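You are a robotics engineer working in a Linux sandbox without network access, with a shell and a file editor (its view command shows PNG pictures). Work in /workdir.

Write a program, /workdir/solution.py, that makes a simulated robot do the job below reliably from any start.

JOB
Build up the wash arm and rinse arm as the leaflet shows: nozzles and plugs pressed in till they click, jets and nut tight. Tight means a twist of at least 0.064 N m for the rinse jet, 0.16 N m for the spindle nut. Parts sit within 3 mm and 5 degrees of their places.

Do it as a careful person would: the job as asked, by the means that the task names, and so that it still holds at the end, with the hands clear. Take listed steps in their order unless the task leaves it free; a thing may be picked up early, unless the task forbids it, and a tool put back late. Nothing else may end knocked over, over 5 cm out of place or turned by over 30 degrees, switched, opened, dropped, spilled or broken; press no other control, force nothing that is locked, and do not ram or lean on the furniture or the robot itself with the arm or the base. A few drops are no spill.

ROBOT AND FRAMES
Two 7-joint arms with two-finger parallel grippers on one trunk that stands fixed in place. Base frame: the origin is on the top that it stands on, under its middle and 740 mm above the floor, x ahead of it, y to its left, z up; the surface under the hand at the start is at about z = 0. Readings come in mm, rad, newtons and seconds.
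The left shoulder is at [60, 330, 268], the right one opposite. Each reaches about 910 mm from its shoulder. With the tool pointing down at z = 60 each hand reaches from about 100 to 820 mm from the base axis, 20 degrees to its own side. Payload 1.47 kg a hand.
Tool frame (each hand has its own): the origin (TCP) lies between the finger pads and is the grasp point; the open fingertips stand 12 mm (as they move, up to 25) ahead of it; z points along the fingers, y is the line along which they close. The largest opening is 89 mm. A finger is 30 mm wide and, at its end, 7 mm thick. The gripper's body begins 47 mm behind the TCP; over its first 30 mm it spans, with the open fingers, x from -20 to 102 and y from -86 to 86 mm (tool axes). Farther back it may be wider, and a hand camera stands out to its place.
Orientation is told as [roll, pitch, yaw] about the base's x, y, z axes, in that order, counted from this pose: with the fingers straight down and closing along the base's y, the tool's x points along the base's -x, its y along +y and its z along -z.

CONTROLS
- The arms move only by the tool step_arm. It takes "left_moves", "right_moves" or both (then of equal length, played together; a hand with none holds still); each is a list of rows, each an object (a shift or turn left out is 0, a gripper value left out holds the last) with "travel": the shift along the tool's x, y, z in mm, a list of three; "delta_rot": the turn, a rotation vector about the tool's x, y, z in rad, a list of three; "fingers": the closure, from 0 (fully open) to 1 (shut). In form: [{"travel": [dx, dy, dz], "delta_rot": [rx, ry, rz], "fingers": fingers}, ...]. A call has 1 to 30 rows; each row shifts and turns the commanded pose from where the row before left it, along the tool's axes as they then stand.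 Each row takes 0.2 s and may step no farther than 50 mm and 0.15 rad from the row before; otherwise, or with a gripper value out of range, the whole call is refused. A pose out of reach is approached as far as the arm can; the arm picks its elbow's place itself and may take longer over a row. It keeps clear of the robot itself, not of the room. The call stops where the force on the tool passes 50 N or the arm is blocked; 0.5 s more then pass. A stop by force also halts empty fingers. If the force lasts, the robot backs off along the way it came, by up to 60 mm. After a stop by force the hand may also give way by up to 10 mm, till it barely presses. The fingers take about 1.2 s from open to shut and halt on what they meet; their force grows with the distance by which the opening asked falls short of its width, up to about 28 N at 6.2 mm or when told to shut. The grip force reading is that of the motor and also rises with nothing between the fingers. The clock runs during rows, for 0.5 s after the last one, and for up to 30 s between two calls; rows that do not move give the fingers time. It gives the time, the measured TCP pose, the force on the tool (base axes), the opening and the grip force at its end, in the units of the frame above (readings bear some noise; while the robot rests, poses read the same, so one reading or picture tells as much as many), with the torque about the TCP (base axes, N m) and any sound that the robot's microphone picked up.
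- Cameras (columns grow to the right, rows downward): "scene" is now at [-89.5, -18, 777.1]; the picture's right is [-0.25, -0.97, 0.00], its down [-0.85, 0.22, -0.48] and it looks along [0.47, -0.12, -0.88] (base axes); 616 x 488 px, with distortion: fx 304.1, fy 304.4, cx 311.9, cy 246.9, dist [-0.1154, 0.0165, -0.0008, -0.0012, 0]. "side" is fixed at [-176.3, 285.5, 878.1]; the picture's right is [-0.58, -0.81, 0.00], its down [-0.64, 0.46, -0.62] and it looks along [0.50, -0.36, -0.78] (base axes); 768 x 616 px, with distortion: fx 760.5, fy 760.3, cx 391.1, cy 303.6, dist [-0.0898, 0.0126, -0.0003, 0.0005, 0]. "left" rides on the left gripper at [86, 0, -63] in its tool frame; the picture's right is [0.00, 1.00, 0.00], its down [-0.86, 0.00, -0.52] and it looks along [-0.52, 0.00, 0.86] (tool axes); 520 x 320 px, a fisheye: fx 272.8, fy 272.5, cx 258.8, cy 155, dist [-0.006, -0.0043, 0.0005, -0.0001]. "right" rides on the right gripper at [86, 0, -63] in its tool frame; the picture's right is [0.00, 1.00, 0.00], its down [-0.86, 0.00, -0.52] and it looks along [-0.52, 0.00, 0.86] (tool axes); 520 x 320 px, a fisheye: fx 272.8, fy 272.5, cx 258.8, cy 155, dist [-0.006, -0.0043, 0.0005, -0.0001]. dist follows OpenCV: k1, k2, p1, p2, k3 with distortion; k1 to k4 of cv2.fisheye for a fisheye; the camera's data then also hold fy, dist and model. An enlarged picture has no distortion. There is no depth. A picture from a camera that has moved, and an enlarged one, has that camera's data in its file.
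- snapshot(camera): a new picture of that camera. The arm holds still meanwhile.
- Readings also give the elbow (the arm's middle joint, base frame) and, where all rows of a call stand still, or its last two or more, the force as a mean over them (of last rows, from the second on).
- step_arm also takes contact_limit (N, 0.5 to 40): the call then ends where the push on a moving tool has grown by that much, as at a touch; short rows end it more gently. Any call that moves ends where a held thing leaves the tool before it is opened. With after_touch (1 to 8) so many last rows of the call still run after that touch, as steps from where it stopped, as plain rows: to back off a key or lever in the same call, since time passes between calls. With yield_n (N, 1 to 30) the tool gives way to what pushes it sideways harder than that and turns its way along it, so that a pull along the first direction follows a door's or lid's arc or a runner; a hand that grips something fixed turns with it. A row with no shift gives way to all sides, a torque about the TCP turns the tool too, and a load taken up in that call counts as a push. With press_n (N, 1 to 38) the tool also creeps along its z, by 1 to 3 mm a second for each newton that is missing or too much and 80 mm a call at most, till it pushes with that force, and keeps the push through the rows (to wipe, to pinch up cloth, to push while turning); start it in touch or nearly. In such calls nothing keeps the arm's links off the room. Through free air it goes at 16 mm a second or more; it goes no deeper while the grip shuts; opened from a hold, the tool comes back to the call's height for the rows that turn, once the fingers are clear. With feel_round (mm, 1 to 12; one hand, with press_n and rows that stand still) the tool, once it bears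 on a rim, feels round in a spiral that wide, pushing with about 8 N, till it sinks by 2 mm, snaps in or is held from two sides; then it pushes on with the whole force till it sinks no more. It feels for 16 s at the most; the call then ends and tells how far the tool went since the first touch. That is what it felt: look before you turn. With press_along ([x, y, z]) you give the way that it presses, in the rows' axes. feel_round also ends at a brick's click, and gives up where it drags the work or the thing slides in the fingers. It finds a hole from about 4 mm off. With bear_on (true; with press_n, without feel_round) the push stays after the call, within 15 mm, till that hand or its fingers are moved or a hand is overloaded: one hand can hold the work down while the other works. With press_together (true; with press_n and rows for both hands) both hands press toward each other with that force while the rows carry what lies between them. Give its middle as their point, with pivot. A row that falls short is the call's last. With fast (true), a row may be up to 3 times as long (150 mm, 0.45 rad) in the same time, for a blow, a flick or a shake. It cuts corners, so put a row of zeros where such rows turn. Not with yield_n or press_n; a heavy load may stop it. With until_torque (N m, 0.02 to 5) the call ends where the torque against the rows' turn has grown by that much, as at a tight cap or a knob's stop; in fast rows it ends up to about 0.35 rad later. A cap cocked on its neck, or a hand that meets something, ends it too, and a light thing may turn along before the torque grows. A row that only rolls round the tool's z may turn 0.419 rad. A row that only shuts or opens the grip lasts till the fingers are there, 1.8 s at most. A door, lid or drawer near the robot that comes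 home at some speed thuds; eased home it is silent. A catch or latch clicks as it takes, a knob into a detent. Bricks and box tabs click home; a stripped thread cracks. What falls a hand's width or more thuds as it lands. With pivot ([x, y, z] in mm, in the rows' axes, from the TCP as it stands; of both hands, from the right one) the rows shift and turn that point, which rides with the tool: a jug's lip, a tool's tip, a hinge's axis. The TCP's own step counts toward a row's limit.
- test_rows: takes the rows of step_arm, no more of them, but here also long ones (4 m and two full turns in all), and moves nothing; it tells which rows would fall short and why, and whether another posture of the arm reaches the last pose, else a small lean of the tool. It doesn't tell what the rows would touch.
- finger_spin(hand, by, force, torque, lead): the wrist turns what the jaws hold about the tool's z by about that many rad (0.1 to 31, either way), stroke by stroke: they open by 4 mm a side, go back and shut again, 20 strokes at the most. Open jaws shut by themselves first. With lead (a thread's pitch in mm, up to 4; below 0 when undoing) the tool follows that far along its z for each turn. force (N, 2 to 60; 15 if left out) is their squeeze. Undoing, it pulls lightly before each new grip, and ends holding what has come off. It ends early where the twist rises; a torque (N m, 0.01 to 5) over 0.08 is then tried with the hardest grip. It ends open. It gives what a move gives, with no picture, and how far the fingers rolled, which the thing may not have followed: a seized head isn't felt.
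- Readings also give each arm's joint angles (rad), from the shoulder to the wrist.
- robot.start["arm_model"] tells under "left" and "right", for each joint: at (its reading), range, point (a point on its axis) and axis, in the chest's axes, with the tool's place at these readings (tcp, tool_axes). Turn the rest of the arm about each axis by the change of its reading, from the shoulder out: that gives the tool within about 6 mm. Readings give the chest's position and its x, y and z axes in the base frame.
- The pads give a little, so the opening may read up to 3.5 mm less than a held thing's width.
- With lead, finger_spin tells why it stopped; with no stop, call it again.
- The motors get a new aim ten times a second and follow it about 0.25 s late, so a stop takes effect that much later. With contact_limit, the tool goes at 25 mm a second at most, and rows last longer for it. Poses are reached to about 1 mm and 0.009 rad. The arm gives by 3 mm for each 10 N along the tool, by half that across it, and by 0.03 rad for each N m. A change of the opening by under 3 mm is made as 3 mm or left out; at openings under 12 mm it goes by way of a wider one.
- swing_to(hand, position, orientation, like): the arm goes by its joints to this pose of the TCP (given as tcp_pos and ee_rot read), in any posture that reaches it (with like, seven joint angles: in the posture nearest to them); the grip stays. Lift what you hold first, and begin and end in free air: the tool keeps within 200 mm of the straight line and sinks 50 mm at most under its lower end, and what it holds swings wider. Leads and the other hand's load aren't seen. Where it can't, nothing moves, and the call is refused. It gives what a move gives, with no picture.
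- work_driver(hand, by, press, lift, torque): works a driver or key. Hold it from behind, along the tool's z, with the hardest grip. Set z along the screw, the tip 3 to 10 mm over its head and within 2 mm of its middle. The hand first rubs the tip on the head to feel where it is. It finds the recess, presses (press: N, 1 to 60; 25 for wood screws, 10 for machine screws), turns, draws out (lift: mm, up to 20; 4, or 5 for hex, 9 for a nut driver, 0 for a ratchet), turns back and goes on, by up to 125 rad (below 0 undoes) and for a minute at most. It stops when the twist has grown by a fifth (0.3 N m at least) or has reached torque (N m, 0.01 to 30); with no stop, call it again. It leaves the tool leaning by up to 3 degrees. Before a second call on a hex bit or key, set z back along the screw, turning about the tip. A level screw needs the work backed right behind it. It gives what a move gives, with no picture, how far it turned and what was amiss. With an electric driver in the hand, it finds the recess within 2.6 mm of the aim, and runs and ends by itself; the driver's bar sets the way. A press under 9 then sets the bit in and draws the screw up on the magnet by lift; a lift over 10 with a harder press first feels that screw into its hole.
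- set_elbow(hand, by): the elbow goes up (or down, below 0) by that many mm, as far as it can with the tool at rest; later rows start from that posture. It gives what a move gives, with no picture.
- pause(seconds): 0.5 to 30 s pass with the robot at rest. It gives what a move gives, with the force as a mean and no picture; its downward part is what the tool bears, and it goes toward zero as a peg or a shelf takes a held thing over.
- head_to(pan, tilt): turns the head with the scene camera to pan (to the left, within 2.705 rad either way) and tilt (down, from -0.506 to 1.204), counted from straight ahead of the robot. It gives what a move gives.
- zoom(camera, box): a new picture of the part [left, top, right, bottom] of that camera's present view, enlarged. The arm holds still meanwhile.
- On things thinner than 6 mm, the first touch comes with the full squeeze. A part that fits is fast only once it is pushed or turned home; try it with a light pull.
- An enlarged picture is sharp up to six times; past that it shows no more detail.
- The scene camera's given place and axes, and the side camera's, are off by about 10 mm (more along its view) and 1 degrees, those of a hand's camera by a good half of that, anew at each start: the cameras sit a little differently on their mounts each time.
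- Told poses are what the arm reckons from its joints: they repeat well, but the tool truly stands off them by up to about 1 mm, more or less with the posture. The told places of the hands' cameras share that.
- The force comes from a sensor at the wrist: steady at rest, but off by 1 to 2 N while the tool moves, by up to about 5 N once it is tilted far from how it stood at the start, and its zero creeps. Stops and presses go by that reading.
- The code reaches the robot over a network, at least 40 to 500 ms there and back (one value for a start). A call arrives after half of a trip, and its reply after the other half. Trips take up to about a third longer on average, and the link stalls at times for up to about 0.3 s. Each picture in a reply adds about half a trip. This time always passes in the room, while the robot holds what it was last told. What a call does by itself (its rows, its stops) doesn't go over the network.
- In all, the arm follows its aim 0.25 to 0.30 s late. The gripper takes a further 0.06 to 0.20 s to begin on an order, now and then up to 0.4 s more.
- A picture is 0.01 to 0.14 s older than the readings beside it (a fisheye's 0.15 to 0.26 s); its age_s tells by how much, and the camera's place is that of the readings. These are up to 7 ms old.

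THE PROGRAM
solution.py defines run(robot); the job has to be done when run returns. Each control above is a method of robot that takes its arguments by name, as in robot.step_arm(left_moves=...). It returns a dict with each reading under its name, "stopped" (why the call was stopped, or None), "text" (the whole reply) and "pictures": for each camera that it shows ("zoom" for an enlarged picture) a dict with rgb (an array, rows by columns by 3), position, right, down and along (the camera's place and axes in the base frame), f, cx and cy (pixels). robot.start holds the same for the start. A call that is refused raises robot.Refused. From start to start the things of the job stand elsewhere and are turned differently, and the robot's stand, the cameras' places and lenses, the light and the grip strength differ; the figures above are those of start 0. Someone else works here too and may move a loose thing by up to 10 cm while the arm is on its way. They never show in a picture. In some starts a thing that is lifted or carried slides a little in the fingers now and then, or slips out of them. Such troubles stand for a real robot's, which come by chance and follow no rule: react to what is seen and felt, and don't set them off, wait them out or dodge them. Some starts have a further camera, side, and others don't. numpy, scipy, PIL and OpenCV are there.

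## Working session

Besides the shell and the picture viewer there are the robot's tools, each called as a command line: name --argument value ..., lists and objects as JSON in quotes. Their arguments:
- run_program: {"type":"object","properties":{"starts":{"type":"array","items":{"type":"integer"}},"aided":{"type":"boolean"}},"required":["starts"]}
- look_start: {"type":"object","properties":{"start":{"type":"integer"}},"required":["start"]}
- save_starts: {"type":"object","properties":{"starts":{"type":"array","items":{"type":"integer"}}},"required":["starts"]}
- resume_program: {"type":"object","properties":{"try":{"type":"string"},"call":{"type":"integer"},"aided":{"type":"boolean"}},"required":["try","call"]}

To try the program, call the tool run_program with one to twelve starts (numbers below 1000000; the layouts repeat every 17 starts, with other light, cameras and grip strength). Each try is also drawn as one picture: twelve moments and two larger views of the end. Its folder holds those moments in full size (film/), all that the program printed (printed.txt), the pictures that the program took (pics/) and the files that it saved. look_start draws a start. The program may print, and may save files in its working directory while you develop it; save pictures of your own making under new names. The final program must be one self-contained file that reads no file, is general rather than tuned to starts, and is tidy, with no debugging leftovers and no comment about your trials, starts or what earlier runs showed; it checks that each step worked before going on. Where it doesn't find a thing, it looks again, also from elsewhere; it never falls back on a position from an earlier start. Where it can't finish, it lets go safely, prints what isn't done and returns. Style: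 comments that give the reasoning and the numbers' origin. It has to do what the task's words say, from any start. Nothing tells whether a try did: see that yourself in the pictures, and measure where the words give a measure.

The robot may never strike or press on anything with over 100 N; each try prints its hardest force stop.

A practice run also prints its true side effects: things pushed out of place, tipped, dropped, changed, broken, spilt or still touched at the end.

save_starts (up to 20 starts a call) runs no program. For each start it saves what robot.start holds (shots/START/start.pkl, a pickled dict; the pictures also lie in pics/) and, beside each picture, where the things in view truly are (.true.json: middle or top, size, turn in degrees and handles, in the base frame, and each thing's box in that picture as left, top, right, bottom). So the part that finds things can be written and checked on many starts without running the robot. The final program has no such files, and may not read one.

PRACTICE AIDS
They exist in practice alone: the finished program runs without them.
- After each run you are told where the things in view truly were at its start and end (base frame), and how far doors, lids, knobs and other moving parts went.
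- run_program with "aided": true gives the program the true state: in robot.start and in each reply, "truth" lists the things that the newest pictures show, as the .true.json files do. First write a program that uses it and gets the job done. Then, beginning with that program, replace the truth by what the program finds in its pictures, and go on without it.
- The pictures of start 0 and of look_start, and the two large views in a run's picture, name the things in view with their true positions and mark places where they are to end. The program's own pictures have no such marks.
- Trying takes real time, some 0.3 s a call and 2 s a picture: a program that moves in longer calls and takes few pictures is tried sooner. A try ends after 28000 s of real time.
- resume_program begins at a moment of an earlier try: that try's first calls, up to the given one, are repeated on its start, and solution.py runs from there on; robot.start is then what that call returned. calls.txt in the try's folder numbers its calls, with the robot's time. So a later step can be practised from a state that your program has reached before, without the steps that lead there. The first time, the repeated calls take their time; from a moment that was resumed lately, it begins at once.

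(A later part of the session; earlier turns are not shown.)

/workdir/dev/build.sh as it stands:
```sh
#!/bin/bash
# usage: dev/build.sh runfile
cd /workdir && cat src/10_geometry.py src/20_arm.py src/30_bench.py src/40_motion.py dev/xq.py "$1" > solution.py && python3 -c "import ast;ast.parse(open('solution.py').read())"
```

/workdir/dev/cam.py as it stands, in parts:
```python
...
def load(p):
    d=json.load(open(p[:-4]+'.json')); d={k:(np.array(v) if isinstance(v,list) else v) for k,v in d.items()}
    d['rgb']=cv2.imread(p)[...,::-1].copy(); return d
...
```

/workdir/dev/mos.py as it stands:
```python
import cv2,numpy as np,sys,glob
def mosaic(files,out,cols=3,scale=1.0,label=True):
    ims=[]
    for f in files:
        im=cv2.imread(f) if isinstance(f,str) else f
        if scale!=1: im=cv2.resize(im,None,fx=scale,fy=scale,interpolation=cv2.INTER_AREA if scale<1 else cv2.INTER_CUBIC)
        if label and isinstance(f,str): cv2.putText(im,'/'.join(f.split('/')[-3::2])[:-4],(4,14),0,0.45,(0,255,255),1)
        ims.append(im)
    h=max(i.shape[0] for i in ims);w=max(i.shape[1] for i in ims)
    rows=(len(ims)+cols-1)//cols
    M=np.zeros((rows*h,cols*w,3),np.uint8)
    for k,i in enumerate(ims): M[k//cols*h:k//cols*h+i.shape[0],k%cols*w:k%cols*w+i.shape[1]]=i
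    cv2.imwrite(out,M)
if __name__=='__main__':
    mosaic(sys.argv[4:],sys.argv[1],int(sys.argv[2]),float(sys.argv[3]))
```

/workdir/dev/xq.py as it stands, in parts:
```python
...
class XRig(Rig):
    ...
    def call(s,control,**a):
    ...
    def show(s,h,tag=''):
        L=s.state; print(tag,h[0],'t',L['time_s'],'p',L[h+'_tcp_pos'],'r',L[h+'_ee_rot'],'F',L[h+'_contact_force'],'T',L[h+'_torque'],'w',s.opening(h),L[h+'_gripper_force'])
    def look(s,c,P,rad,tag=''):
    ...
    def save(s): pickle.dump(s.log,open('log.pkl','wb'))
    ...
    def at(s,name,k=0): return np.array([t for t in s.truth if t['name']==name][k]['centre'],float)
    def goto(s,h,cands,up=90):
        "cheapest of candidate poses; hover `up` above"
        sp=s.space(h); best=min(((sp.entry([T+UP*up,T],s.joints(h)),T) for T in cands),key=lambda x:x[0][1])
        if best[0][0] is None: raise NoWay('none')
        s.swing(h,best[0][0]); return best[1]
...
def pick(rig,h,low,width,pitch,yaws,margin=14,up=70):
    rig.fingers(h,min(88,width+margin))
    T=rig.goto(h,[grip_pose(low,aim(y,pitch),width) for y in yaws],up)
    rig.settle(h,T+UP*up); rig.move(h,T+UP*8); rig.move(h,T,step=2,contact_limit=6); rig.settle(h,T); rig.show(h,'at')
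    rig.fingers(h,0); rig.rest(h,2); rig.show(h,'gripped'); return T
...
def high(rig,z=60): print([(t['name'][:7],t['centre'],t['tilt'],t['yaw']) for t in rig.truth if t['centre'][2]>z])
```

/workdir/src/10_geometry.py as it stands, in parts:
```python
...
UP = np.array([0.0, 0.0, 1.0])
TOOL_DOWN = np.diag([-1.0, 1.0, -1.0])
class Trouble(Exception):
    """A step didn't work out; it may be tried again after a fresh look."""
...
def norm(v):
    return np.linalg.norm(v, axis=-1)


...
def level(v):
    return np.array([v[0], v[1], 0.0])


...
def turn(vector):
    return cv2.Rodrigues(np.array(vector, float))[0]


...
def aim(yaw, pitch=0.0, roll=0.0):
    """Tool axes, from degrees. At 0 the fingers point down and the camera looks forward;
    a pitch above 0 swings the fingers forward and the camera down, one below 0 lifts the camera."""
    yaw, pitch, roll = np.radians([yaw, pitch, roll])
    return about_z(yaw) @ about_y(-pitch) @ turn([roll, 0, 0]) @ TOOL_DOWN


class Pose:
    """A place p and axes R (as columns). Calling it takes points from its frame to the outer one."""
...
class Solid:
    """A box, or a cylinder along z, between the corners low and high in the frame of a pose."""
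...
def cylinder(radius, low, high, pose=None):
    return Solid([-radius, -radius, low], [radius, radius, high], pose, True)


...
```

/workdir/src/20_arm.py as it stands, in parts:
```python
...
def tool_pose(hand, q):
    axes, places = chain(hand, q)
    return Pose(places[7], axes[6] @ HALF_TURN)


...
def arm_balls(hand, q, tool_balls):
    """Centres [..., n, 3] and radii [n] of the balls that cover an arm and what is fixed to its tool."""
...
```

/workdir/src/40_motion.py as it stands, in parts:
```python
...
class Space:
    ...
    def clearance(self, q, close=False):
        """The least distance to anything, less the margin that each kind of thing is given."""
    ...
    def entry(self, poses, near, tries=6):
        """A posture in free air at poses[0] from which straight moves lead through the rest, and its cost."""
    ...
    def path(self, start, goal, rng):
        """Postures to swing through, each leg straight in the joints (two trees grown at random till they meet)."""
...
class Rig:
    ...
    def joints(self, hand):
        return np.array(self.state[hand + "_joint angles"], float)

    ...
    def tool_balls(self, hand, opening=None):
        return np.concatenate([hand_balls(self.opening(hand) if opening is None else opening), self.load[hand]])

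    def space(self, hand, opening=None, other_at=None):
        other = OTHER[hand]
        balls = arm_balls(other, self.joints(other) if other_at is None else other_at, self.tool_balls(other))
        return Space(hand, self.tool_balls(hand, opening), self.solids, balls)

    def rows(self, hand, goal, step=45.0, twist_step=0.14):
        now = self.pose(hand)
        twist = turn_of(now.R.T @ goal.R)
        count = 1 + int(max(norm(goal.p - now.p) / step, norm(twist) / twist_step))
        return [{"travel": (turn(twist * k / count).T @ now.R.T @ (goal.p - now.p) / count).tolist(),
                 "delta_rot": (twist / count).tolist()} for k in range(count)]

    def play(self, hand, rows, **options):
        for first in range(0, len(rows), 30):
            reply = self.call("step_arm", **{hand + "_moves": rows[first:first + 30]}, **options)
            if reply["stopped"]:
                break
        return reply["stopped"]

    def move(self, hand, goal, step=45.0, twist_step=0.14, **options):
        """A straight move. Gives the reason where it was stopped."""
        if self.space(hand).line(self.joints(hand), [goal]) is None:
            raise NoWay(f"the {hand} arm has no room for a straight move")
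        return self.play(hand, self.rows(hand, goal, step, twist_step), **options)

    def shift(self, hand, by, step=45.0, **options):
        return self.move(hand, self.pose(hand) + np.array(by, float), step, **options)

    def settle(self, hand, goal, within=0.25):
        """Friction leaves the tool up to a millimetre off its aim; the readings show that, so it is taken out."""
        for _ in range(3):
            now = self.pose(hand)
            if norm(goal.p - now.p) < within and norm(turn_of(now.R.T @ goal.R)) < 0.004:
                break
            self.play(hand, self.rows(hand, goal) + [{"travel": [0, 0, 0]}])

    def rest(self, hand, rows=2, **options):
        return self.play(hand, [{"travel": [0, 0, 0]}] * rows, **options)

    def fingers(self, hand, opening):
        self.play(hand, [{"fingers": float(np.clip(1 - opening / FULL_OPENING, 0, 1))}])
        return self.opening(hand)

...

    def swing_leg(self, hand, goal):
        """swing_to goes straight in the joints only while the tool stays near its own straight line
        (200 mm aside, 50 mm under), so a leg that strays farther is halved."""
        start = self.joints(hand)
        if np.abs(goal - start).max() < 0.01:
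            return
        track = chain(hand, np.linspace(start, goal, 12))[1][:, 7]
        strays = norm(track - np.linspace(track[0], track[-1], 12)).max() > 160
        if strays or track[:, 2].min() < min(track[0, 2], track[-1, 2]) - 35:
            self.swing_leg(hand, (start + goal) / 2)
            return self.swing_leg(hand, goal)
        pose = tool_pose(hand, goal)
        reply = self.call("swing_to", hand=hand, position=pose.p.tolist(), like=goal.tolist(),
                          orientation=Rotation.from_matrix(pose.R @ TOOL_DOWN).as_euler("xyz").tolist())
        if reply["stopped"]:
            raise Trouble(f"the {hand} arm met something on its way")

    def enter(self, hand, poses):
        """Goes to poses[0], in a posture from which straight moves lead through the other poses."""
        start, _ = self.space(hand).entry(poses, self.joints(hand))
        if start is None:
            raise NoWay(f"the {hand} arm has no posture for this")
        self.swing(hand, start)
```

resume_program --try "018_start5" --call 259 --aided true

```text
start 5: the program crashed; ended at 564 s after 54 calls; force stops 0; side effects: wa top is still touched; picture: runs/019_start5/film.png
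truly, at the start (base frame, mm): arm manifold middle [370.0, 50.0, 77.0], turned -90.0 degrees; seal ring middle [333.0, 184.0, 12.0], turned -157.0 degrees; thrust washer middle [405.0, 175.0, 12.0], turned 90.0 degrees; wash arm middle [495.0, 150.0, 29.0], turned -90.0 degrees; bearing bush middle [378.0, -78.0, 24.0], turned 22.0 degrees; spacer sleeve middle [255.0, -65.0, 16.0], turned 121.0 degrees; rinse arm middle [226.0, 157.0, 22.0], turned 103.0 degrees; top washer middle [202.0, -167.0, 12.0], turned 149.0 degrees; wash nozzle middle [319.0, 423.0, 11.0], turned 107.0 degrees; wash nozzle middle [310.0, 298.0, 23.0], turned 90.0 degrees; wash nozzle middle [372.0, 443.0, 11.0], turned 61.0 degrees; wash nozzle middle [256.0, 384.0, 18.0], turned -53.0 degrees; wash nozzle middle [311.0, 383.0, 18.0], turned -71.0 degrees; wash nozzle middle [365.0, 246.0, 23.0], turned 90.0 degrees; end plug middle [427.0, 410.0, 13.0], turned -116.0 degrees; end plug middle [420.0, 298.0, 23.0], turned 90.0 degrees
truly, at the end (base frame, mm): arm manifold middle [370.0, 50.0, 77.0], turned -90.0 degrees; seal ring middle [370.0, 51.0, 43.0], turned -153.0 degrees; wash arm middle [370.0, 50.0, 69.0], turned -90.0 degrees; bearing bush middle [370.0, 50.0, 76.0], turned 24.0 degrees; spacer sleeve middle [370.0, 50.0, 99.0], turned 124.0 degrees; rinse arm middle [370.0, 50.0, 116.0], turned 179.0 degrees; top washer middle [476.0, 21.0, 208.0], turned 147.0 degrees; wash nozzle middle [319.0, 423.0, 11.0], turned 107.0 degrees; wash nozzle middle [370.0, 190.0, 79.0], turned 87.0 degrees; wash nozzle middle [372.0, 443.0, 11.0], turned 61.0 degrees; wash nozzle middle [256.0, 384.0, 19.0], turned -53.0 degrees; wash nozzle middle [311.0, 383.0, 19.0], turned -71.0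 degrees; wash nozzle middle [365.0, 246.0, 23.0], turned 90.0 degrees; end plug middle [427.0, 410.0, 13.0], turned -116.0 degrees; end plug middle [420.0, 298.0, 23.0], turned 90.0 degrees; rinse jet middle [506.0, 49.0, 122.0], turned -71.0 degrees
[0.11, 0.1, 0.25, 0.19, 0.17, 0.12, 0.07, 0.16, 0.24, 0.32, 0.26, 0.22, 0.17, 0.16, 0.11, 0.09, 0.17, 0.26, 0.29, 0.25, 0.23, 0.16, 0.17, 0.1]
[('rinse a', [370.0, 50.0, 116.0], 1, 180.0), ('rinse j', [505.0, 49.0, 128.0], 1, -71.0)]
at r t 554.6 p [202.9, -166.3, 33.6] r [-0.007, 0.0, 0.0] F [-0.3, -0.1, 0.1] T [-0.02, -0.1, 0.0] w 47.1 0.0
gripped r t 557.6 p [202.7, -166.2, 33.5] r [-0.007, 0.0, 0.0] F [-0.6, 0.4, -0.3] T [-0.04, -0.1, 0.01] w 30.8 27.7
   REFUSED swing_to it found no way there; nothing moved
   REFUSED swing_to it found no way there; nothing moved
   REFUSED swing_to it found no way there; nothing moved
Traceback (most recent call last):
  File "solution.py", line 641, in run
    G=Pose(T.p+M-level(low)+[0,0,125-8],T.R); rig.enter(h,[G+UP*70,G]); rig.move(h,G+UP*24); rig.settle(h,G+UP*24)
                                              ~~~~~~~~~^^^^^^^^^^^^^^^
  File "solution.py", line 559, in enter
    self.swing(hand, start)
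    ~~~~~~~~~~^^^^^^^^^^^^^
  File "solution.py", line 535, in swing
    raise NoWay(f"the {hand} arm finds no path")
<run_path>.NoWay: the right arm finds no path
```

```bash
cd /workdir && tail -8 runs/019_start5/calls.txt | tr '\n' ';'; cat > /tmp/r.py <<'EOF'
def run(robot):
    rig=XRig(robot,(370,50)); M=np.array([370.5,50.2,0.]); h='right'
    rig.state=robot.step_arm(left_moves=[{'travel':[0,0,0]}])
    rig.solids+=[cylinder(8,0,146,Pose(M)),Solid([-25,-200,50],[25,200,100],Pose(M)),Solid([-155,-20,100],[155,20,130],Pose(M))]
    print(rig.joints(h),rig.joints('left')); rig.show(h); rig.show('left')
    G=Pose(M+[0,0,151],aim(0)); sp=rig.space(h)
    goal,c=sp.entry([G+UP*70,G],rig.joints(h)); print(goal,c,sp.clearance(goal))
    legs=sp.path(rig.joints(h),goal,rig.rng); print(np.array(legs))
    def sw(q,like=True):
        pose=tool_pose(h,q); a=dict(like=q.tolist()) if like else {}
        try:
            t=rig.state['time_s']; rig.call('swing_to',hand=h,position=pose.p.tolist(),orientation=Rotation.from_matrix(pose.R@TOOL_DOWN).as_euler('xyz').tolist(),**a); print('ok',rig.joints(h),rig.state['time_s']-t); return True
        except robot.Refused: return False
    q0=rig.joints(h)
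    for s in np.linspace(0.2,1,5):
        q=q0+(legs[0]-q0)*s; p=tool_pose(h,q)
        c,r=arm_balls(h,q,rig.tool_balls(h)); D=norm(c[:,None]-sp.other[None])-r[:,None]-sp.other_radii[None]; print(s,p.p,'other',D.min(),np.unravel_index(D.argmin(),D.shape))
        if not sw(q):
            print(robot.test_rows(right_moves=rig.rows(h,p))['text'][-400:]); break
    rig.call('snapshot',camera='side')
EOF
dev/build.sh /tmp/r.py
```

```text
303 550.6 s step_arm;304 551.9 s step_arm;305 553.2 s step_arm;306 554.6 s step_arm;307 556.3 s step_arm;308 557.6 s step_arm;309 559.3 s step_arm;310 562.2 s swing_to;
```

resume_program --try "019_start5" --call 310 --aided true

```text
start 5: the program ran to its end; ended at 572 s after 7 calls; force stops 0; side effects: wa top is still touched; picture: runs/020_start5/film.png
truly, at the start (base frame, mm): arm manifold middle [370.0, 50.0, 77.0], turned -90.0 degrees; seal ring middle [333.0, 184.0, 12.0], turned -157.0 degrees; thrust washer middle [405.0, 175.0, 12.0], turned 90.0 degrees; wash arm middle [495.0, 150.0, 29.0], turned -90.0 degrees; bearing bush middle [378.0, -78.0, 24.0], turned 22.0 degrees; spacer sleeve middle [255.0, -65.0, 16.0], turned 121.0 degrees; rinse arm middle [226.0, 157.0, 22.0], turned 103.0 degrees; top washer middle [202.0, -167.0, 12.0], turned 149.0 degrees; wash nozzle middle [319.0, 423.0, 11.0], turned 107.0 degrees; wash nozzle middle [310.0, 298.0, 23.0], turned 90.0 degrees; wash nozzle middle [372.0, 443.0, 11.0], turned 61.0 degrees; wash nozzle middle [256.0, 384.0, 18.0], turned -53.0 degrees; wash nozzle middle [311.0, 383.0, 18.0], turned -71.0 degrees; wash nozzle middle [365.0, 246.0, 23.0], turned 90.0 degrees; end plug middle [427.0, 410.0, 13.0], turned -116.0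 degrees; end plug middle [420.0, 298.0, 23.0], turned 90.0 degrees
truly, at the end (base frame, mm): arm manifold middle [370.0, 50.0, 77.0], turned -90.0 degrees; seal ring middle [370.0, 51.0, 43.0], turned -153.0 degrees; wash arm middle [370.0, 50.0, 69.0], turned -90.0 degrees; bearing bush middle [370.0, 50.0, 76.0], turned 24.0 degrees; spacer sleeve middle [370.0, 50.0, 99.0], turned 124.0 degrees; rinse arm middle [370.0, 50.0, 116.0], turned 179.0 degrees; top washer middle [370.0, 50.0, 199.0], turned 148.0 degrees; wash nozzle middle [319.0, 423.0, 11.0], turned 107.0 degrees; wash nozzle middle [370.0, 190.0, 79.0], turned 87.0 degrees; wash nozzle middle [372.0, 443.0, 11.0], turned 61.0 degrees; wash nozzle middle [256.0, 384.0, 19.0], turned -53.0 degrees; wash nozzle middle [311.0, 383.0, 19.0], turned -71.0 degrees; wash nozzle middle [365.0, 246.0, 23.0], turned 90.0 degrees; end plug middle [427.0, 410.0, 13.0], turned -116.0 degrees; end plug middle [420.0, 298.0, 23.0], turned 90.0 degrees; rinse jet middle [506.0, 49.0, 122.0], turned -71.0 degrees
[ 2.06  0.68 -1.74  2.21 -1.68 -0.59 -0.69] [ 0.13 -0.73 -0.1   2.59 -0.07  1.28 -2.55]
 r t 563.3 p [462.8, 14.4, 223.6] r [0.33, -0.738, 0.019] F [-1.7, 0.7, 0.2] T [-0.07, -0.17, -0.17] w 30.8 27.9
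 l t 563.3 p [330.3, 330.2, 250.3] r [0.0, 0.0, 0.52] F [0.2, 0.1, -0.2] T [-0.02, 0.03, 0.01] w 39.5 0.0
[ 0.89  0.08 -0.    1.97  0.    1.09 -2.26] 1.5543395257884172 28.102164962282274
[[ 0.89  0.08 -0.    1.97  0.    1.09 -2.26]]
0.2 [528.04  37.06 202.11] other 212.9569732203841 (np.int64(36), np.int64(40))
ok [ 1.84  0.56 -1.39  2.18 -1.29 -0.26 -1.06] 1.5
0.4 [560.95  32.29 188.46] other 214.46953690498822 (np.int64(27), np.int64(40))
ok [ 1.57  0.43 -1.02  2.11 -1.06  0.09 -1.27] 1.6000000000000227
0.6000000000000001 [547.15  21.25 178.89] other 200.89399073702214 (np.int64(27), np.int64(40))
ok [ 1.32  0.31 -0.65  2.06 -0.71  0.43 -1.61] 1.5
0.8 [481.46  26.57 184.62] other 193.58776379767363 (np.int64(29), np.int64(40))
ok [ 1.15  0.2  -0.38  2.02 -0.33  0.76 -1.94] 1.6000000000000227
1.0 [370.5  50.2 221. ] other 145.8929011877325 (np.int64(36), np.int64(40))
ok [ 0.89  0.08 -0.01  1.97  0.    1.1  -2.25] 1.7000000000000455
```

```bash
cd /workdir
python3 - <<'EOF'
s=open('src/40_motion.py').read()
a=s.index('    def swing_leg'); b=s.index('    def enter')
s=s[:a]+'''    def swing_leg(self, hand, goal, longest=0.7):
        """swing_to takes a short leg straight in the joints, as it was checked; on a long one it may pick a way of
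        its own or refuse. So legs are cut up, and more finely where one is refused."""
        start = self.joints(hand)
        count = int(np.ceil(np.abs((goal - start) * [1, 1, 1, 1, 1, 1, 0.5]).max() / longest - 0.01))
        for q in np.linspace(start, goal, count + 1)[1:]:
            pose = tool_pose(hand, q)
            try:
                reply = self.call("swing_to", hand=hand, position=pose.p.tolist(), like=q.tolist(),
                                  orientation=Rotation.from_matrix(pose.R @ TOOL_DOWN).as_euler("xyz").tolist())
            except self.robot.Refused:
                if longest < 0.2:
                    raise
                return self.swing_leg(hand, goal, longest / 2)
            if reply["stopped"]:
                raise Trouble(f"the {hand} arm met something on its way")

'''+s[b:]
open('src/40_motion.py','w').write(s)
EOF
cat > /tmp/r.py <<'EOF'
def twist(rig,h,n,step):
    rig.fingers(h,0); rig.rest(h,3); t0=rig.state[h+'_torque'][2]; out=[]
    for k in range(n):
        rig.play(h,[{'delta_rot':[0,0,step]}]+[{'travel':[0,0,0]}]*2); out.append(round(rig.state[h+'_torque'][2]-t0,2))
        if 'crack' in rig.heard or out[-1]>0.7: break
    print(out); rig.heard=''
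def run(robot):
    rig=XRig(robot,(370,50)); M=np.array([370.3,50.2,0.]); h='right'
    rig.state=robot.step_arm(left_moves=[{'travel':[0,0,0]}])
    rig.solids+=[cylinder(8,0,146,Pose(M)),Solid([-25,-200,50],[25,200,100],Pose(M)),Solid([-155,-20,100],[155,20,130],Pose(M))]
    G=Pose(M+[0,0,151.3],aim(0)); rig.move(h,G+UP*24); rig.settle(h,G+UP*24)
    rig.move(h,G+UP*-4,step=1,contact_limit=3); print(rig.pose(h).p-G.p); rig.fingers(h,44); rig.shift(h,[0,0,80]); rig.look(h,M+[0,0,130],50); high(rig,110)
    rig.goto(h,[Pose([465,-87,170],aim(y)) for y in (180,150,-150)],0); rig.look(h,[465,-87,20],40); print([t for t in rig.truth if 'nut' in t['name']])
    low=rig.at('spindle nut')*[1,1,0]+[0,0,19]
    T=pick(rig,h,low,34,0,[180],up=130); rig.shift(h,[0,0,170])
    G=Pose(T.p+M-level(low)+[0,0,133-8],T.R); rig.enter(h,[G+UP*70,G]); rig.move(h,G+UP*16); rig.settle(h,G+UP*16)
    rig.move(h,G,step=0.7,contact_limit=3); print(rig.pose(h).p-G.p); rig.look(h,M+[0,0,140],50); high(rig,110)
    for k in range(5):
        r=rig.call('finger_spin',hand=h,by=16,force=15,torque=0.2,lead=1.25); rig.show(h); print(rig.pose(h).p-G.p,r['stopped']); rig.look(h,M+[0,0,140],50); high(rig,110)
        if r['stopped']: break
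    twist(rig,h,16,0.06); rig.look(h,M+[0,0,140],50); high(rig,60)
    rig.save()
EOF
dev/build.sh /tmp/r.py; tail -1 runs/020_start5/calls.txt
```

```text
317 571.5 s snapshot
```

resume_program --try "020_start5" --call 317 --aided true

```text
start 5: the program crashed; ended at 596 s after 13 calls; force stops 0; side effects: none; picture: runs/021_start5/film.png
truly, at the start (base frame, mm): arm manifold middle [370.0, 50.0, 77.0], turned -90.0 degrees; seal ring middle [333.0, 184.0, 12.0], turned -157.0 degrees; thrust washer middle [405.0, 175.0, 12.0], turned 90.0 degrees; wash arm middle [495.0, 150.0, 29.0], turned -90.0 degrees; bearing bush middle [378.0, -78.0, 24.0], turned 22.0 degrees; spacer sleeve middle [255.0, -65.0, 16.0], turned 121.0 degrees; rinse arm middle [226.0, 157.0, 22.0], turned 103.0 degrees; top washer middle [202.0, -167.0, 12.0], turned 149.0 degrees; wash nozzle middle [319.0, 423.0, 11.0], turned 107.0 degrees; wash nozzle middle [310.0, 298.0, 23.0], turned 90.0 degrees; wash nozzle middle [372.0, 443.0, 11.0], turned 61.0 degrees; wash nozzle middle [256.0, 384.0, 18.0], turned -53.0 degrees; wash nozzle middle [311.0, 383.0, 18.0], turned -71.0 degrees; wash nozzle middle [365.0, 246.0, 23.0], turned 90.0 degrees; end plug middle [427.0, 410.0, 13.0], turned -116.0 degrees; end plug middle [420.0, 298.0, 23.0], turned 90.0 degrees
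truly, at the end (base frame, mm): arm manifold middle [370.0, 50.0, 77.0], turned -90.0 degrees; seal ring middle [370.0, 51.0, 43.0], turned -153.0 degrees; thrust washer middle [371.0, 50.0, 52.0], turned 90.0 degrees; wash arm middle [370.0, 50.0, 69.0], turned -90.0 degrees; bearing bush middle [370.0, 50.0, 76.0], turned 24.0 degrees; spacer sleeve middle [370.0, 50.0, 99.0], turned 124.0 degrees; rinse arm middle [370.0, 50.0, 116.0], turned 179.0 degrees; top washer middle [370.0, 50.0, 129.0], turned 147.0 degrees; wash nozzle middle [319.0, 423.0, 11.0], turned 107.0 degrees; wash nozzle middle [370.0, 190.0, 79.0], turned 87.0 degrees; wash nozzle middle [372.0, 443.0, 11.0], turned 61.0 degrees; wash nozzle middle [256.0, 384.0, 19.0], turned -53.0 degrees; wash nozzle middle [311.0, 383.0, 19.0], turned -71.0 degrees; wash nozzle middle [365.0, 246.0, 23.0], turned 90.0 degrees; end plug middle [427.0, 410.0, 13.0], turned -116.0 degrees; end plug middle [420.0, 298.0, 23.0], turned 90.0 degrees
   STOP stopped in row 28 (right hand): the force on the tool changed by as much as was asked; the commanded
[ 0.1  0.1 -1.2]
[('rinse a', [370.0, 50.0, 116.0], 2, 179.0), ('top was', [370.0, 50.0, 129.0], 2, 147.0), ('rinse j', [506.0, 49.0, 122.0], 2, -71.0)]
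[]
Traceback (most recent call last):
  File "solution.py", line 640, in run
    low=rig.at('spindle nut')*[1,1,0]+[0,0,19]
        ~~~~~~^^^^^^^^^^^^^^^
  File "solution.py", line 604, in at
    def at(s,name,k=0): return np.array([t for t in s.truth if t['name']==name][k]['centre'],float)
                                        ~~~~~~~~~~~~~~~~~~~~~~~~~~~~~~~~~~~~~~~^^^
IndexError: list index out of range
```

```bash
cd /workdir && python3 - <<'EOF'
s=open('/tmp/r.py').read()
a=s.index("    G=Pose(M+[0,0,151.3]"); b=s.index("    T=pick(")
s=s[:a]+"""    low=np.array([465.,-85,19]); T=pick(rig,h,low,34,0,[90],margin=12,up=130); rig.fingers(h,46); rig.shift(h,[0,0,130])\n"""+s[b:]
open('/tmp/r.py','w').write(s)
EOF
dev/build.sh /tmp/r.py; tail -1 runs/021_start5/calls.txt
```

```text
330 595.4 s zoom
```

resume_program --try "021_start5" --call 330 --aided true

```text
start 5: the program ran to its end; ended at 831 s after 50 calls; force stops 0; side effects: wa nut is still touched; picture: runs/022_start5/film.png
truly, at the start (base frame, mm): arm manifold middle [370.0, 50.0, 77.0], turned -90.0 degrees; seal ring middle [333.0, 184.0, 12.0], turned -157.0 degrees; thrust washer middle [405.0, 175.0, 12.0], turned 90.0 degrees; wash arm middle [495.0, 150.0, 29.0], turned -90.0 degrees; bearing bush middle [378.0, -78.0, 24.0], turned 22.0 degrees; spacer sleeve middle [255.0, -65.0, 16.0], turned 121.0 degrees; rinse arm middle [226.0, 157.0, 22.0], turned 103.0 degrees; top washer middle [202.0, -167.0, 12.0], turned 149.0 degrees; wash nozzle middle [319.0, 423.0, 11.0], turned 107.0 degrees; wash nozzle middle [310.0, 298.0, 23.0], turned 90.0 degrees; wash nozzle middle [372.0, 443.0, 11.0], turned 61.0 degrees; wash nozzle middle [256.0, 384.0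, 18.0], turned -53.0 degrees; wash nozzle middle [311.0, 383.0, 18.0], turned -71.0 degrees; wash nozzle middle [365.0, 246.0, 23.0], turned 90.0 degrees; end plug middle [427.0, 410.0, 13.0], turned -116.0 degrees; end plug middle [420.0, 298.0, 23.0], turned 90.0 degrees
truly, at the end (base frame, mm): arm manifold middle [370.0, 50.0, 77.0], turned -90.0 degrees; seal ring middle [370.0, 51.0, 43.0], turned -153.0 degrees; wash arm middle [370.0, 50.0, 69.0], turned -90.0 degrees; bearing bush middle [370.0, 50.0, 76.0], turned 24.0 degrees; spacer sleeve middle [370.0, 50.0, 99.0], turned 124.0 degrees; rinse arm middle [370.0, 50.0, 116.0], turned 179.0 degrees; top washer middle [370.0, 50.0, 129.0], turned 147.0 degrees; wash nozzle middle [319.0, 423.0, 11.0], turned 107.0 degrees; wash nozzle middle [370.0, 190.0, 79.0], turned 87.0 degrees; wash nozzle middle [372.0, 443.0, 11.0], turned 61.0 degrees; wash nozzle middle [256.0, 384.0, 19.0], turned -53.0 degrees; wash nozzle middle [311.0, 383.0, 19.0], turned -71.0 degrees; wash nozzle middle [365.0, 246.0, 23.0], turned 90.0 degrees; end plug middle [427.0, 410.0, 13.0], turned -116.0 degrees; end plug middle [420.0, 298.0, 23.0], turned 90.0 degrees; rinse jet middle [506.0, 48.0, 122.0], turned -72.0 degrees
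at r t 614.5 p [464.4, -85.4, 43.4] r [0.002, 0.005, 1.571] F [-0.2, 0.1, -0.2] T [-0.02, -0.04, 0.01] w 47.1 0.1
gripped r t 617.4 p [464.5, -85.4, 43.5] r [0.002, 0.005, 1.571] F [-0.3, 0.0, 0.3] T [-0.01, -0.01, 0.0] w 35.7 28.0
at r t 636.9 p [465.1, -85.2, 43.0] r [0.005, 0.003, -3.14] F [-0.6, -0.2, 0.0] T [0.03, -0.09, 0.0] w 46.4 0.1
gripped r t 639.9 p [465.1, -84.4, 43.4] r [0.005, 0.003, -3.141] F [-0.4, -0.7, 0.2] T [0.0, -0.07, 0.01] w 35.7 28.2
   STOP stopped in row 13 (right hand): the force on the tool changed by as much as was asked; the commanded
[0.3  0.2  8.22]
[('rinse a', [370.0, 50.0, 116.0], 2, 179.0), ('top was', [370.0, 50.0, 129.0], 2, 147.0), ('rinse j', [506.0, 49.0, 122.0], 2, -71.0)]
   >> fingers rolled: 16.005
   >> strokes: 7
 r t 718.2 p [370.0, 50.3, 173.7] r [-0.009, 0.0, 2.85] F [-0.5, 0.4, -0.4] T [-0.06, -0.07, 0.01] w 52.1 0.0
[-0.3   0.1   5.02] None
[('rinse a', [370.0, 50.0, 116.0], 2, 179.0), ('top was', [370.0, 50.0, 129.0], 2, 147.0), ('rinse j', [506.0, 48.0, 122.0], 2, -72.0)]
   >> fingers rolled: 16.005
   >> strokes: 6
 r t 783.8 p [369.7, 50.1, 169.9] r [-0.019, 0.01, 2.554] F [-0.1, 0.3, -0.7] T [-0.05, -0.03, 0.01] w 52.8 0.0
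[-0.6  -0.1   1.22] None
[('rinse a', [370.0, 50.0, 116.0], 2, 179.0), ('top was', [370.0, 50.0, 129.0], 2, 147.0), ('rinse j', [506.0, 48.0, 122.0], 2, -72.0)]
   STOP the twist at the wrist rose to the torque asked for
   >> fingers rolled: 5.288
   >> strokes: 4
   >> stopped: the twist at the wrist rose to the torque asked for
 r t 821.2 p [369.9, 50.4, 168.5] r [0.017, 0.016, -1.942] F [-0.1, 0.2, -0.6] T [-0.03, -0.01, 0.01] w 52.1 0.2
[-0.4   0.2  -0.18] the twist at the wrist rose to the torque asked for
[('rinse a', [370.0, 50.0, 116.0], 2, 179.0), ('top was', [370.0, 50.0, 129.0], 2, 147.0), ('rinse j', [506.0, 48.0, 122.0], 2, -72.0)]
[0.49, 0.46, 0.92]
[('arm man', [370.0, 50.0, 77.0], 0, -90.0), ('wash ar', [370.0, 50.0, 69.0], 0, -90.0), ('bearing', [370.0, 50.0, 76.0], 0, 24.0), ('spacer ', [370.0, 50.0, 99.0], 0, 124.0), ('rinse a', [370.0, 50.0, 116.0], 2, 179.0), ('top was', [370.0, 50.0, 129.0], 2, 147.0), ('wash no', [370.0, 190.0, 79.0], 0, 87.0), ('rinse j', [506.0, 48.0, 122.0], 2, -72.0)]
```

```bash
cd /workdir
python3 - <<'EOF'
import json,glob
for n in range(17):
    T={}
    L=[]
    for f in sorted(glob.glob(f'shots/{n}/pics/*.true.json')):
        for t in json.load(open(f))['things']:
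            if not any(t['name']==u['name'] and t['centre']==u['centre'] for u in L): L.append(t)
    m=[t for t in L if 'manif' in t['name']][0]
    s=f"{n} M{m['centre'][:2]}y{m['yaw']:.0f} "
    for t in L:
        if t['name'] in('wash arm','rinse arm','bearing bush','spindle nut') or (t['tilt']>3 and t['name']!='wash nozzle') or (t['name']=='wash nozzle' and 3<t['tilt'] and abs(t['tilt']-90)>3):
            c=t['centre']; s+=f"| {t['name'][:7]} {c[0]-m['centre'][0]:.0f},{c[1]-m['centre'][1]:.0f},{c[2]:.0f} y{t['yaw']:.0f} t{t['tilt']} "
    print(s, len(L))
EOF
ls shots/14/pics
```

```text
0 M[370.0, -100.0]y-90 | wash ar 126,86,29 y-90 t0 | bearing -138,139,24 y179 t0 | rinse a -192,-52,9 y92 t0  16
1 M[320.0, 50.0]y-90 | wash ar 125,100,29 y-90 t0 | bearing -113,-107,24 y-95 t0 | rinse a -188,-37,14 y83 t10  16
2 M[320.0, -50.0]y-90 | wash ar 125,100,29 y-90 t0 | bearing -55,-125,24 y90 t0 | rinse a -130,-80,25 y-90 t0  16
3 M[370.0, 0.0]y-90 | wash ar 135,92,29 y88 t0 | bearing -231,-90,16 y26 t180 | rinse a -187,115,15 y-112 t6 | wash no -76,349,12 y51 t99  16
4 M[304.0, -63.0]y175 | wash ar 141,113,29 y-90 t0 | bearing -109,142,24 y-104 t0 | rinse a -114,-67,25 y-90 t0  16
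5 M[370.0, 50.0]y-90 | wash ar 125,100,29 y-90 t0 | bearing 8,-128,24 y22 t0 | rinse a -144,107,22 y103 t2  16
6 M[370.0, -50.0]y-90 | wash ar 125,100,29 y-90 t0 | bearing -193,53,16 y30 t0 | rinse a -130,-80,25 y-90 t0 | wash no -181,162,11 y142 t99 | end plu -110,234,21 y-100 t90  16
7 M[320.0, 0.0]y-90 | wash ar 125,100,29 y-90 t0 | bearing -73,-131,24 y173 t0 | rinse a -130,-80,25 y-90 t0 | end plu -31,346,14 y-176 t99 | end plu 35,360,12 y4 t90  16
8 M[370.0, 0.0]y-90 | wash ar 125,100,29 y-90 t0 | bearing 72,-145,24 y123 t0 | rinse a -144,6,24 y86 t3  16
9 M[370.0, 0.0]y-90 | wash ar 125,100,29 y-90 t0 | bearing -33,-129,24 y45 t0 | rinse a -184,-75,18 y-120 t4 | top was -54,-345,10 y43 t24 | end plu -226,195,13 y-104 t180  16
10 M[320.0, 50.0]y-90 | wash ar 125,100,29 y-90 t0 | bearing -55,-125,24 y90 t0 | rinse a -153,-35,25 y-84 t0  16
11 M[370.0, 0.0]y-90 | wash ar 125,100,29 y-90 t0 | bearing -55,-125,24 y90 t0 | rinse a -189,-24,15 y-66 t5 | wash no -40,366,10 y-155 t58 | end plu 43,359,12 y-172 t90  16
12 M[370.0, 50.0]y-90 | wash ar 125,100,29 y-90 t0 | bearing 32,-119,24 y-138 t0 | rinse a -130,-80,25 y-90 t0  16
13 M[370.0, -50.0]y-90 | wash ar 125,100,29 y-90 t0 | bearing -55,-125,24 y90 t0 | rinse a -130,-80,25 y-90 t0 | wash no -48,355,13 y74 t132  16
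14 M[370.0, 0.0]y-90 | wash ar 125,100,29 y-90 t0 | bearing -55,-125,24 y90 t0 | rinse a -177,47,20 y-116 t5 | end plu -63,387,13 y83 t180  16
15 M[370.0, 0.0]y-90 | wash ar 125,100,29 y-90 t0 | bearing -55,-125,24 y90 t0 | rinse a -130,-80,25 y-90 t0 | top was 84,-345,10 y-88 t24  16
16 M[320.0, -50.0]y-90 | wash ar 125,100,29 y-90 t0 | bearing -55,-125,24 y90 t0 | rinse a -137,38,25 y80 t0  16
000_left.json
000_left.png
000_left.true.json
000_right.json
000_right.png
000_right.true.json
000_scene.json
000_scene.png
000_scene.true.json
000_side.json
000_side.png
000_side.true.json
```

```bash
cd /workdir
python3 - <<'EOF'
import pickle,numpy as np,sys
np.set_printoptions(precision=3,suppress=True,linewidth=160)
L=pickle.load(open('runs/012_start5/log.pkl','rb'))
for e in L[:4]+L[-1:]:
    p=e['pic']; P,R=e['poses'][e['cam']]
    print(e['cam'],R.T@(np.array(p['position'])-P),R.T@p['along'],R.T@p['right'],p['f'],p['cx'],p['cy'],p['rgb'].shape,[k for k in p])
S=pickle.load(open('shots/7/start.pkl','rb'))
for c,p in S['pictures'].items(): print(c,{k:(v if k!='rgb' else v.shape) for k,v in p.items()})
EOF
python3 dev/mos.py /tmp/a.png 4 0.6 $(ls runs/006_start0/pics/*zoom.png | sed -n '9p;11p;26p;27p;28p;29p;30p;31p')
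```

```text
right [ 85.649   0.997 -62.641] [-0.515  0.001  0.857] [-0.     1.    -0.002] 673.9 259.2 134.0 (520, 520, 3) ['position', 'right', 'down', 'along', 'f', 'cx', 'cy', 'age_s', 'rgb']
right [ 86.042   0.174 -62.8  ] [-0.517  0.001  0.856] [ 0.001  1.    -0.   ] 416.1 260.5 158.7 (520, 520, 3) ['position', 'right', 'down', 'along', 'f', 'cx', 'cy', 'age_s', 'rgb']
left [ 87.273  -0.11  -63.675] [-0.518  0.001  0.855] [-0.     1.    -0.001] 804.7 261.0 47.4 (520, 520, 3) ['position', 'right', 'down', 'along', 'f', 'cx', 'cy', 'age_s', 'rgb']
left [ 87.11    0.039 -63.462] [-0.519  0.001  0.855] [ 0.001  1.    -0.001] 915.9 258.9 104.4 (520, 520, 3) ['position', 'right', 'down', 'along', 'f', 'cx', 'cy', 'age_s', 'rgb']
left [ 87.327   0.144 -63.225] [-0.518  0.002  0.855] [ 0.     1.    -0.002] 1051.6 259.0 176.2 (520, 520, 3) ['position', 'right', 'down', 'along', 'f', 'cx', 'cy', 'age_s', 'rgb']
scene {'position': array([-86.1,   9.8, 775.1]), 'right': array([ 0.133, -0.991,  0.   ]), 'down': array([-0.865, -0.116, -0.489]), 'along': array([ 0.484,  0.065, -0.872]), 'f': 312.7, 'cx': 311.9, 'cy': 246.9, 'fy': 313.1, 'dist': array([-0.115,  0.017, -0.001, -0.001,  0.   ]), 'model': 'radial', 'age_s': 0.027, 'rgb': (488, 616, 3)}
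right {'position': array([ 341.8, -176.1,  337.6]), 'right': array([-0.   ,  1.   ,  0.001]), 'down': array([ 0.856, -0.   ,  0.517]), 'along': array([ 0.517,  0.001, -0.856]), 'f': 272.8, 'cx': 258.8, 'cy': 155.0, 'fy': 272.5, 'dist': array([-0.006, -0.004,  0.001, -0.   ]), 'model': 'fisheye', 'age_s': 0.239, 'rgb': (320, 520, 3)}
left {'position': array([339.2, 180.1, 320.7]), 'right': array([ 0.   ,  1.   , -0.001]), 'down': array([0.856, 0.   , 0.517]), 'along': array([ 0.517, -0.001, -0.856]), 'f': 272.8, 'cx': 258.8, 'cy': 155.0, 'fy': 272.5, 'dist': array([-0.006, -0.004,  0.001, -0.   ]), 'model': 'fisheye', 'age_s': 0.191, 'rgb': (320, 520, 3)}
side {'position': array([ 315.7, -684.3,  696.6]), 'right': array([ 0.999, -0.042,  0.   ]), 'down': array([-0.03 , -0.722, -0.692]), 'along': array([ 0.029,  0.691, -0.722]), 'f': 760.5, 'cx': 391.1, 'cy': 303.6, 'fy': 760.3, 'dist': array([-0.09 ,  0.013, -0.   ,  0.001,  0.   ]), 'model': 'radial', 'age_s': 0.103, 'rgb': (616, 768, 3)}
```

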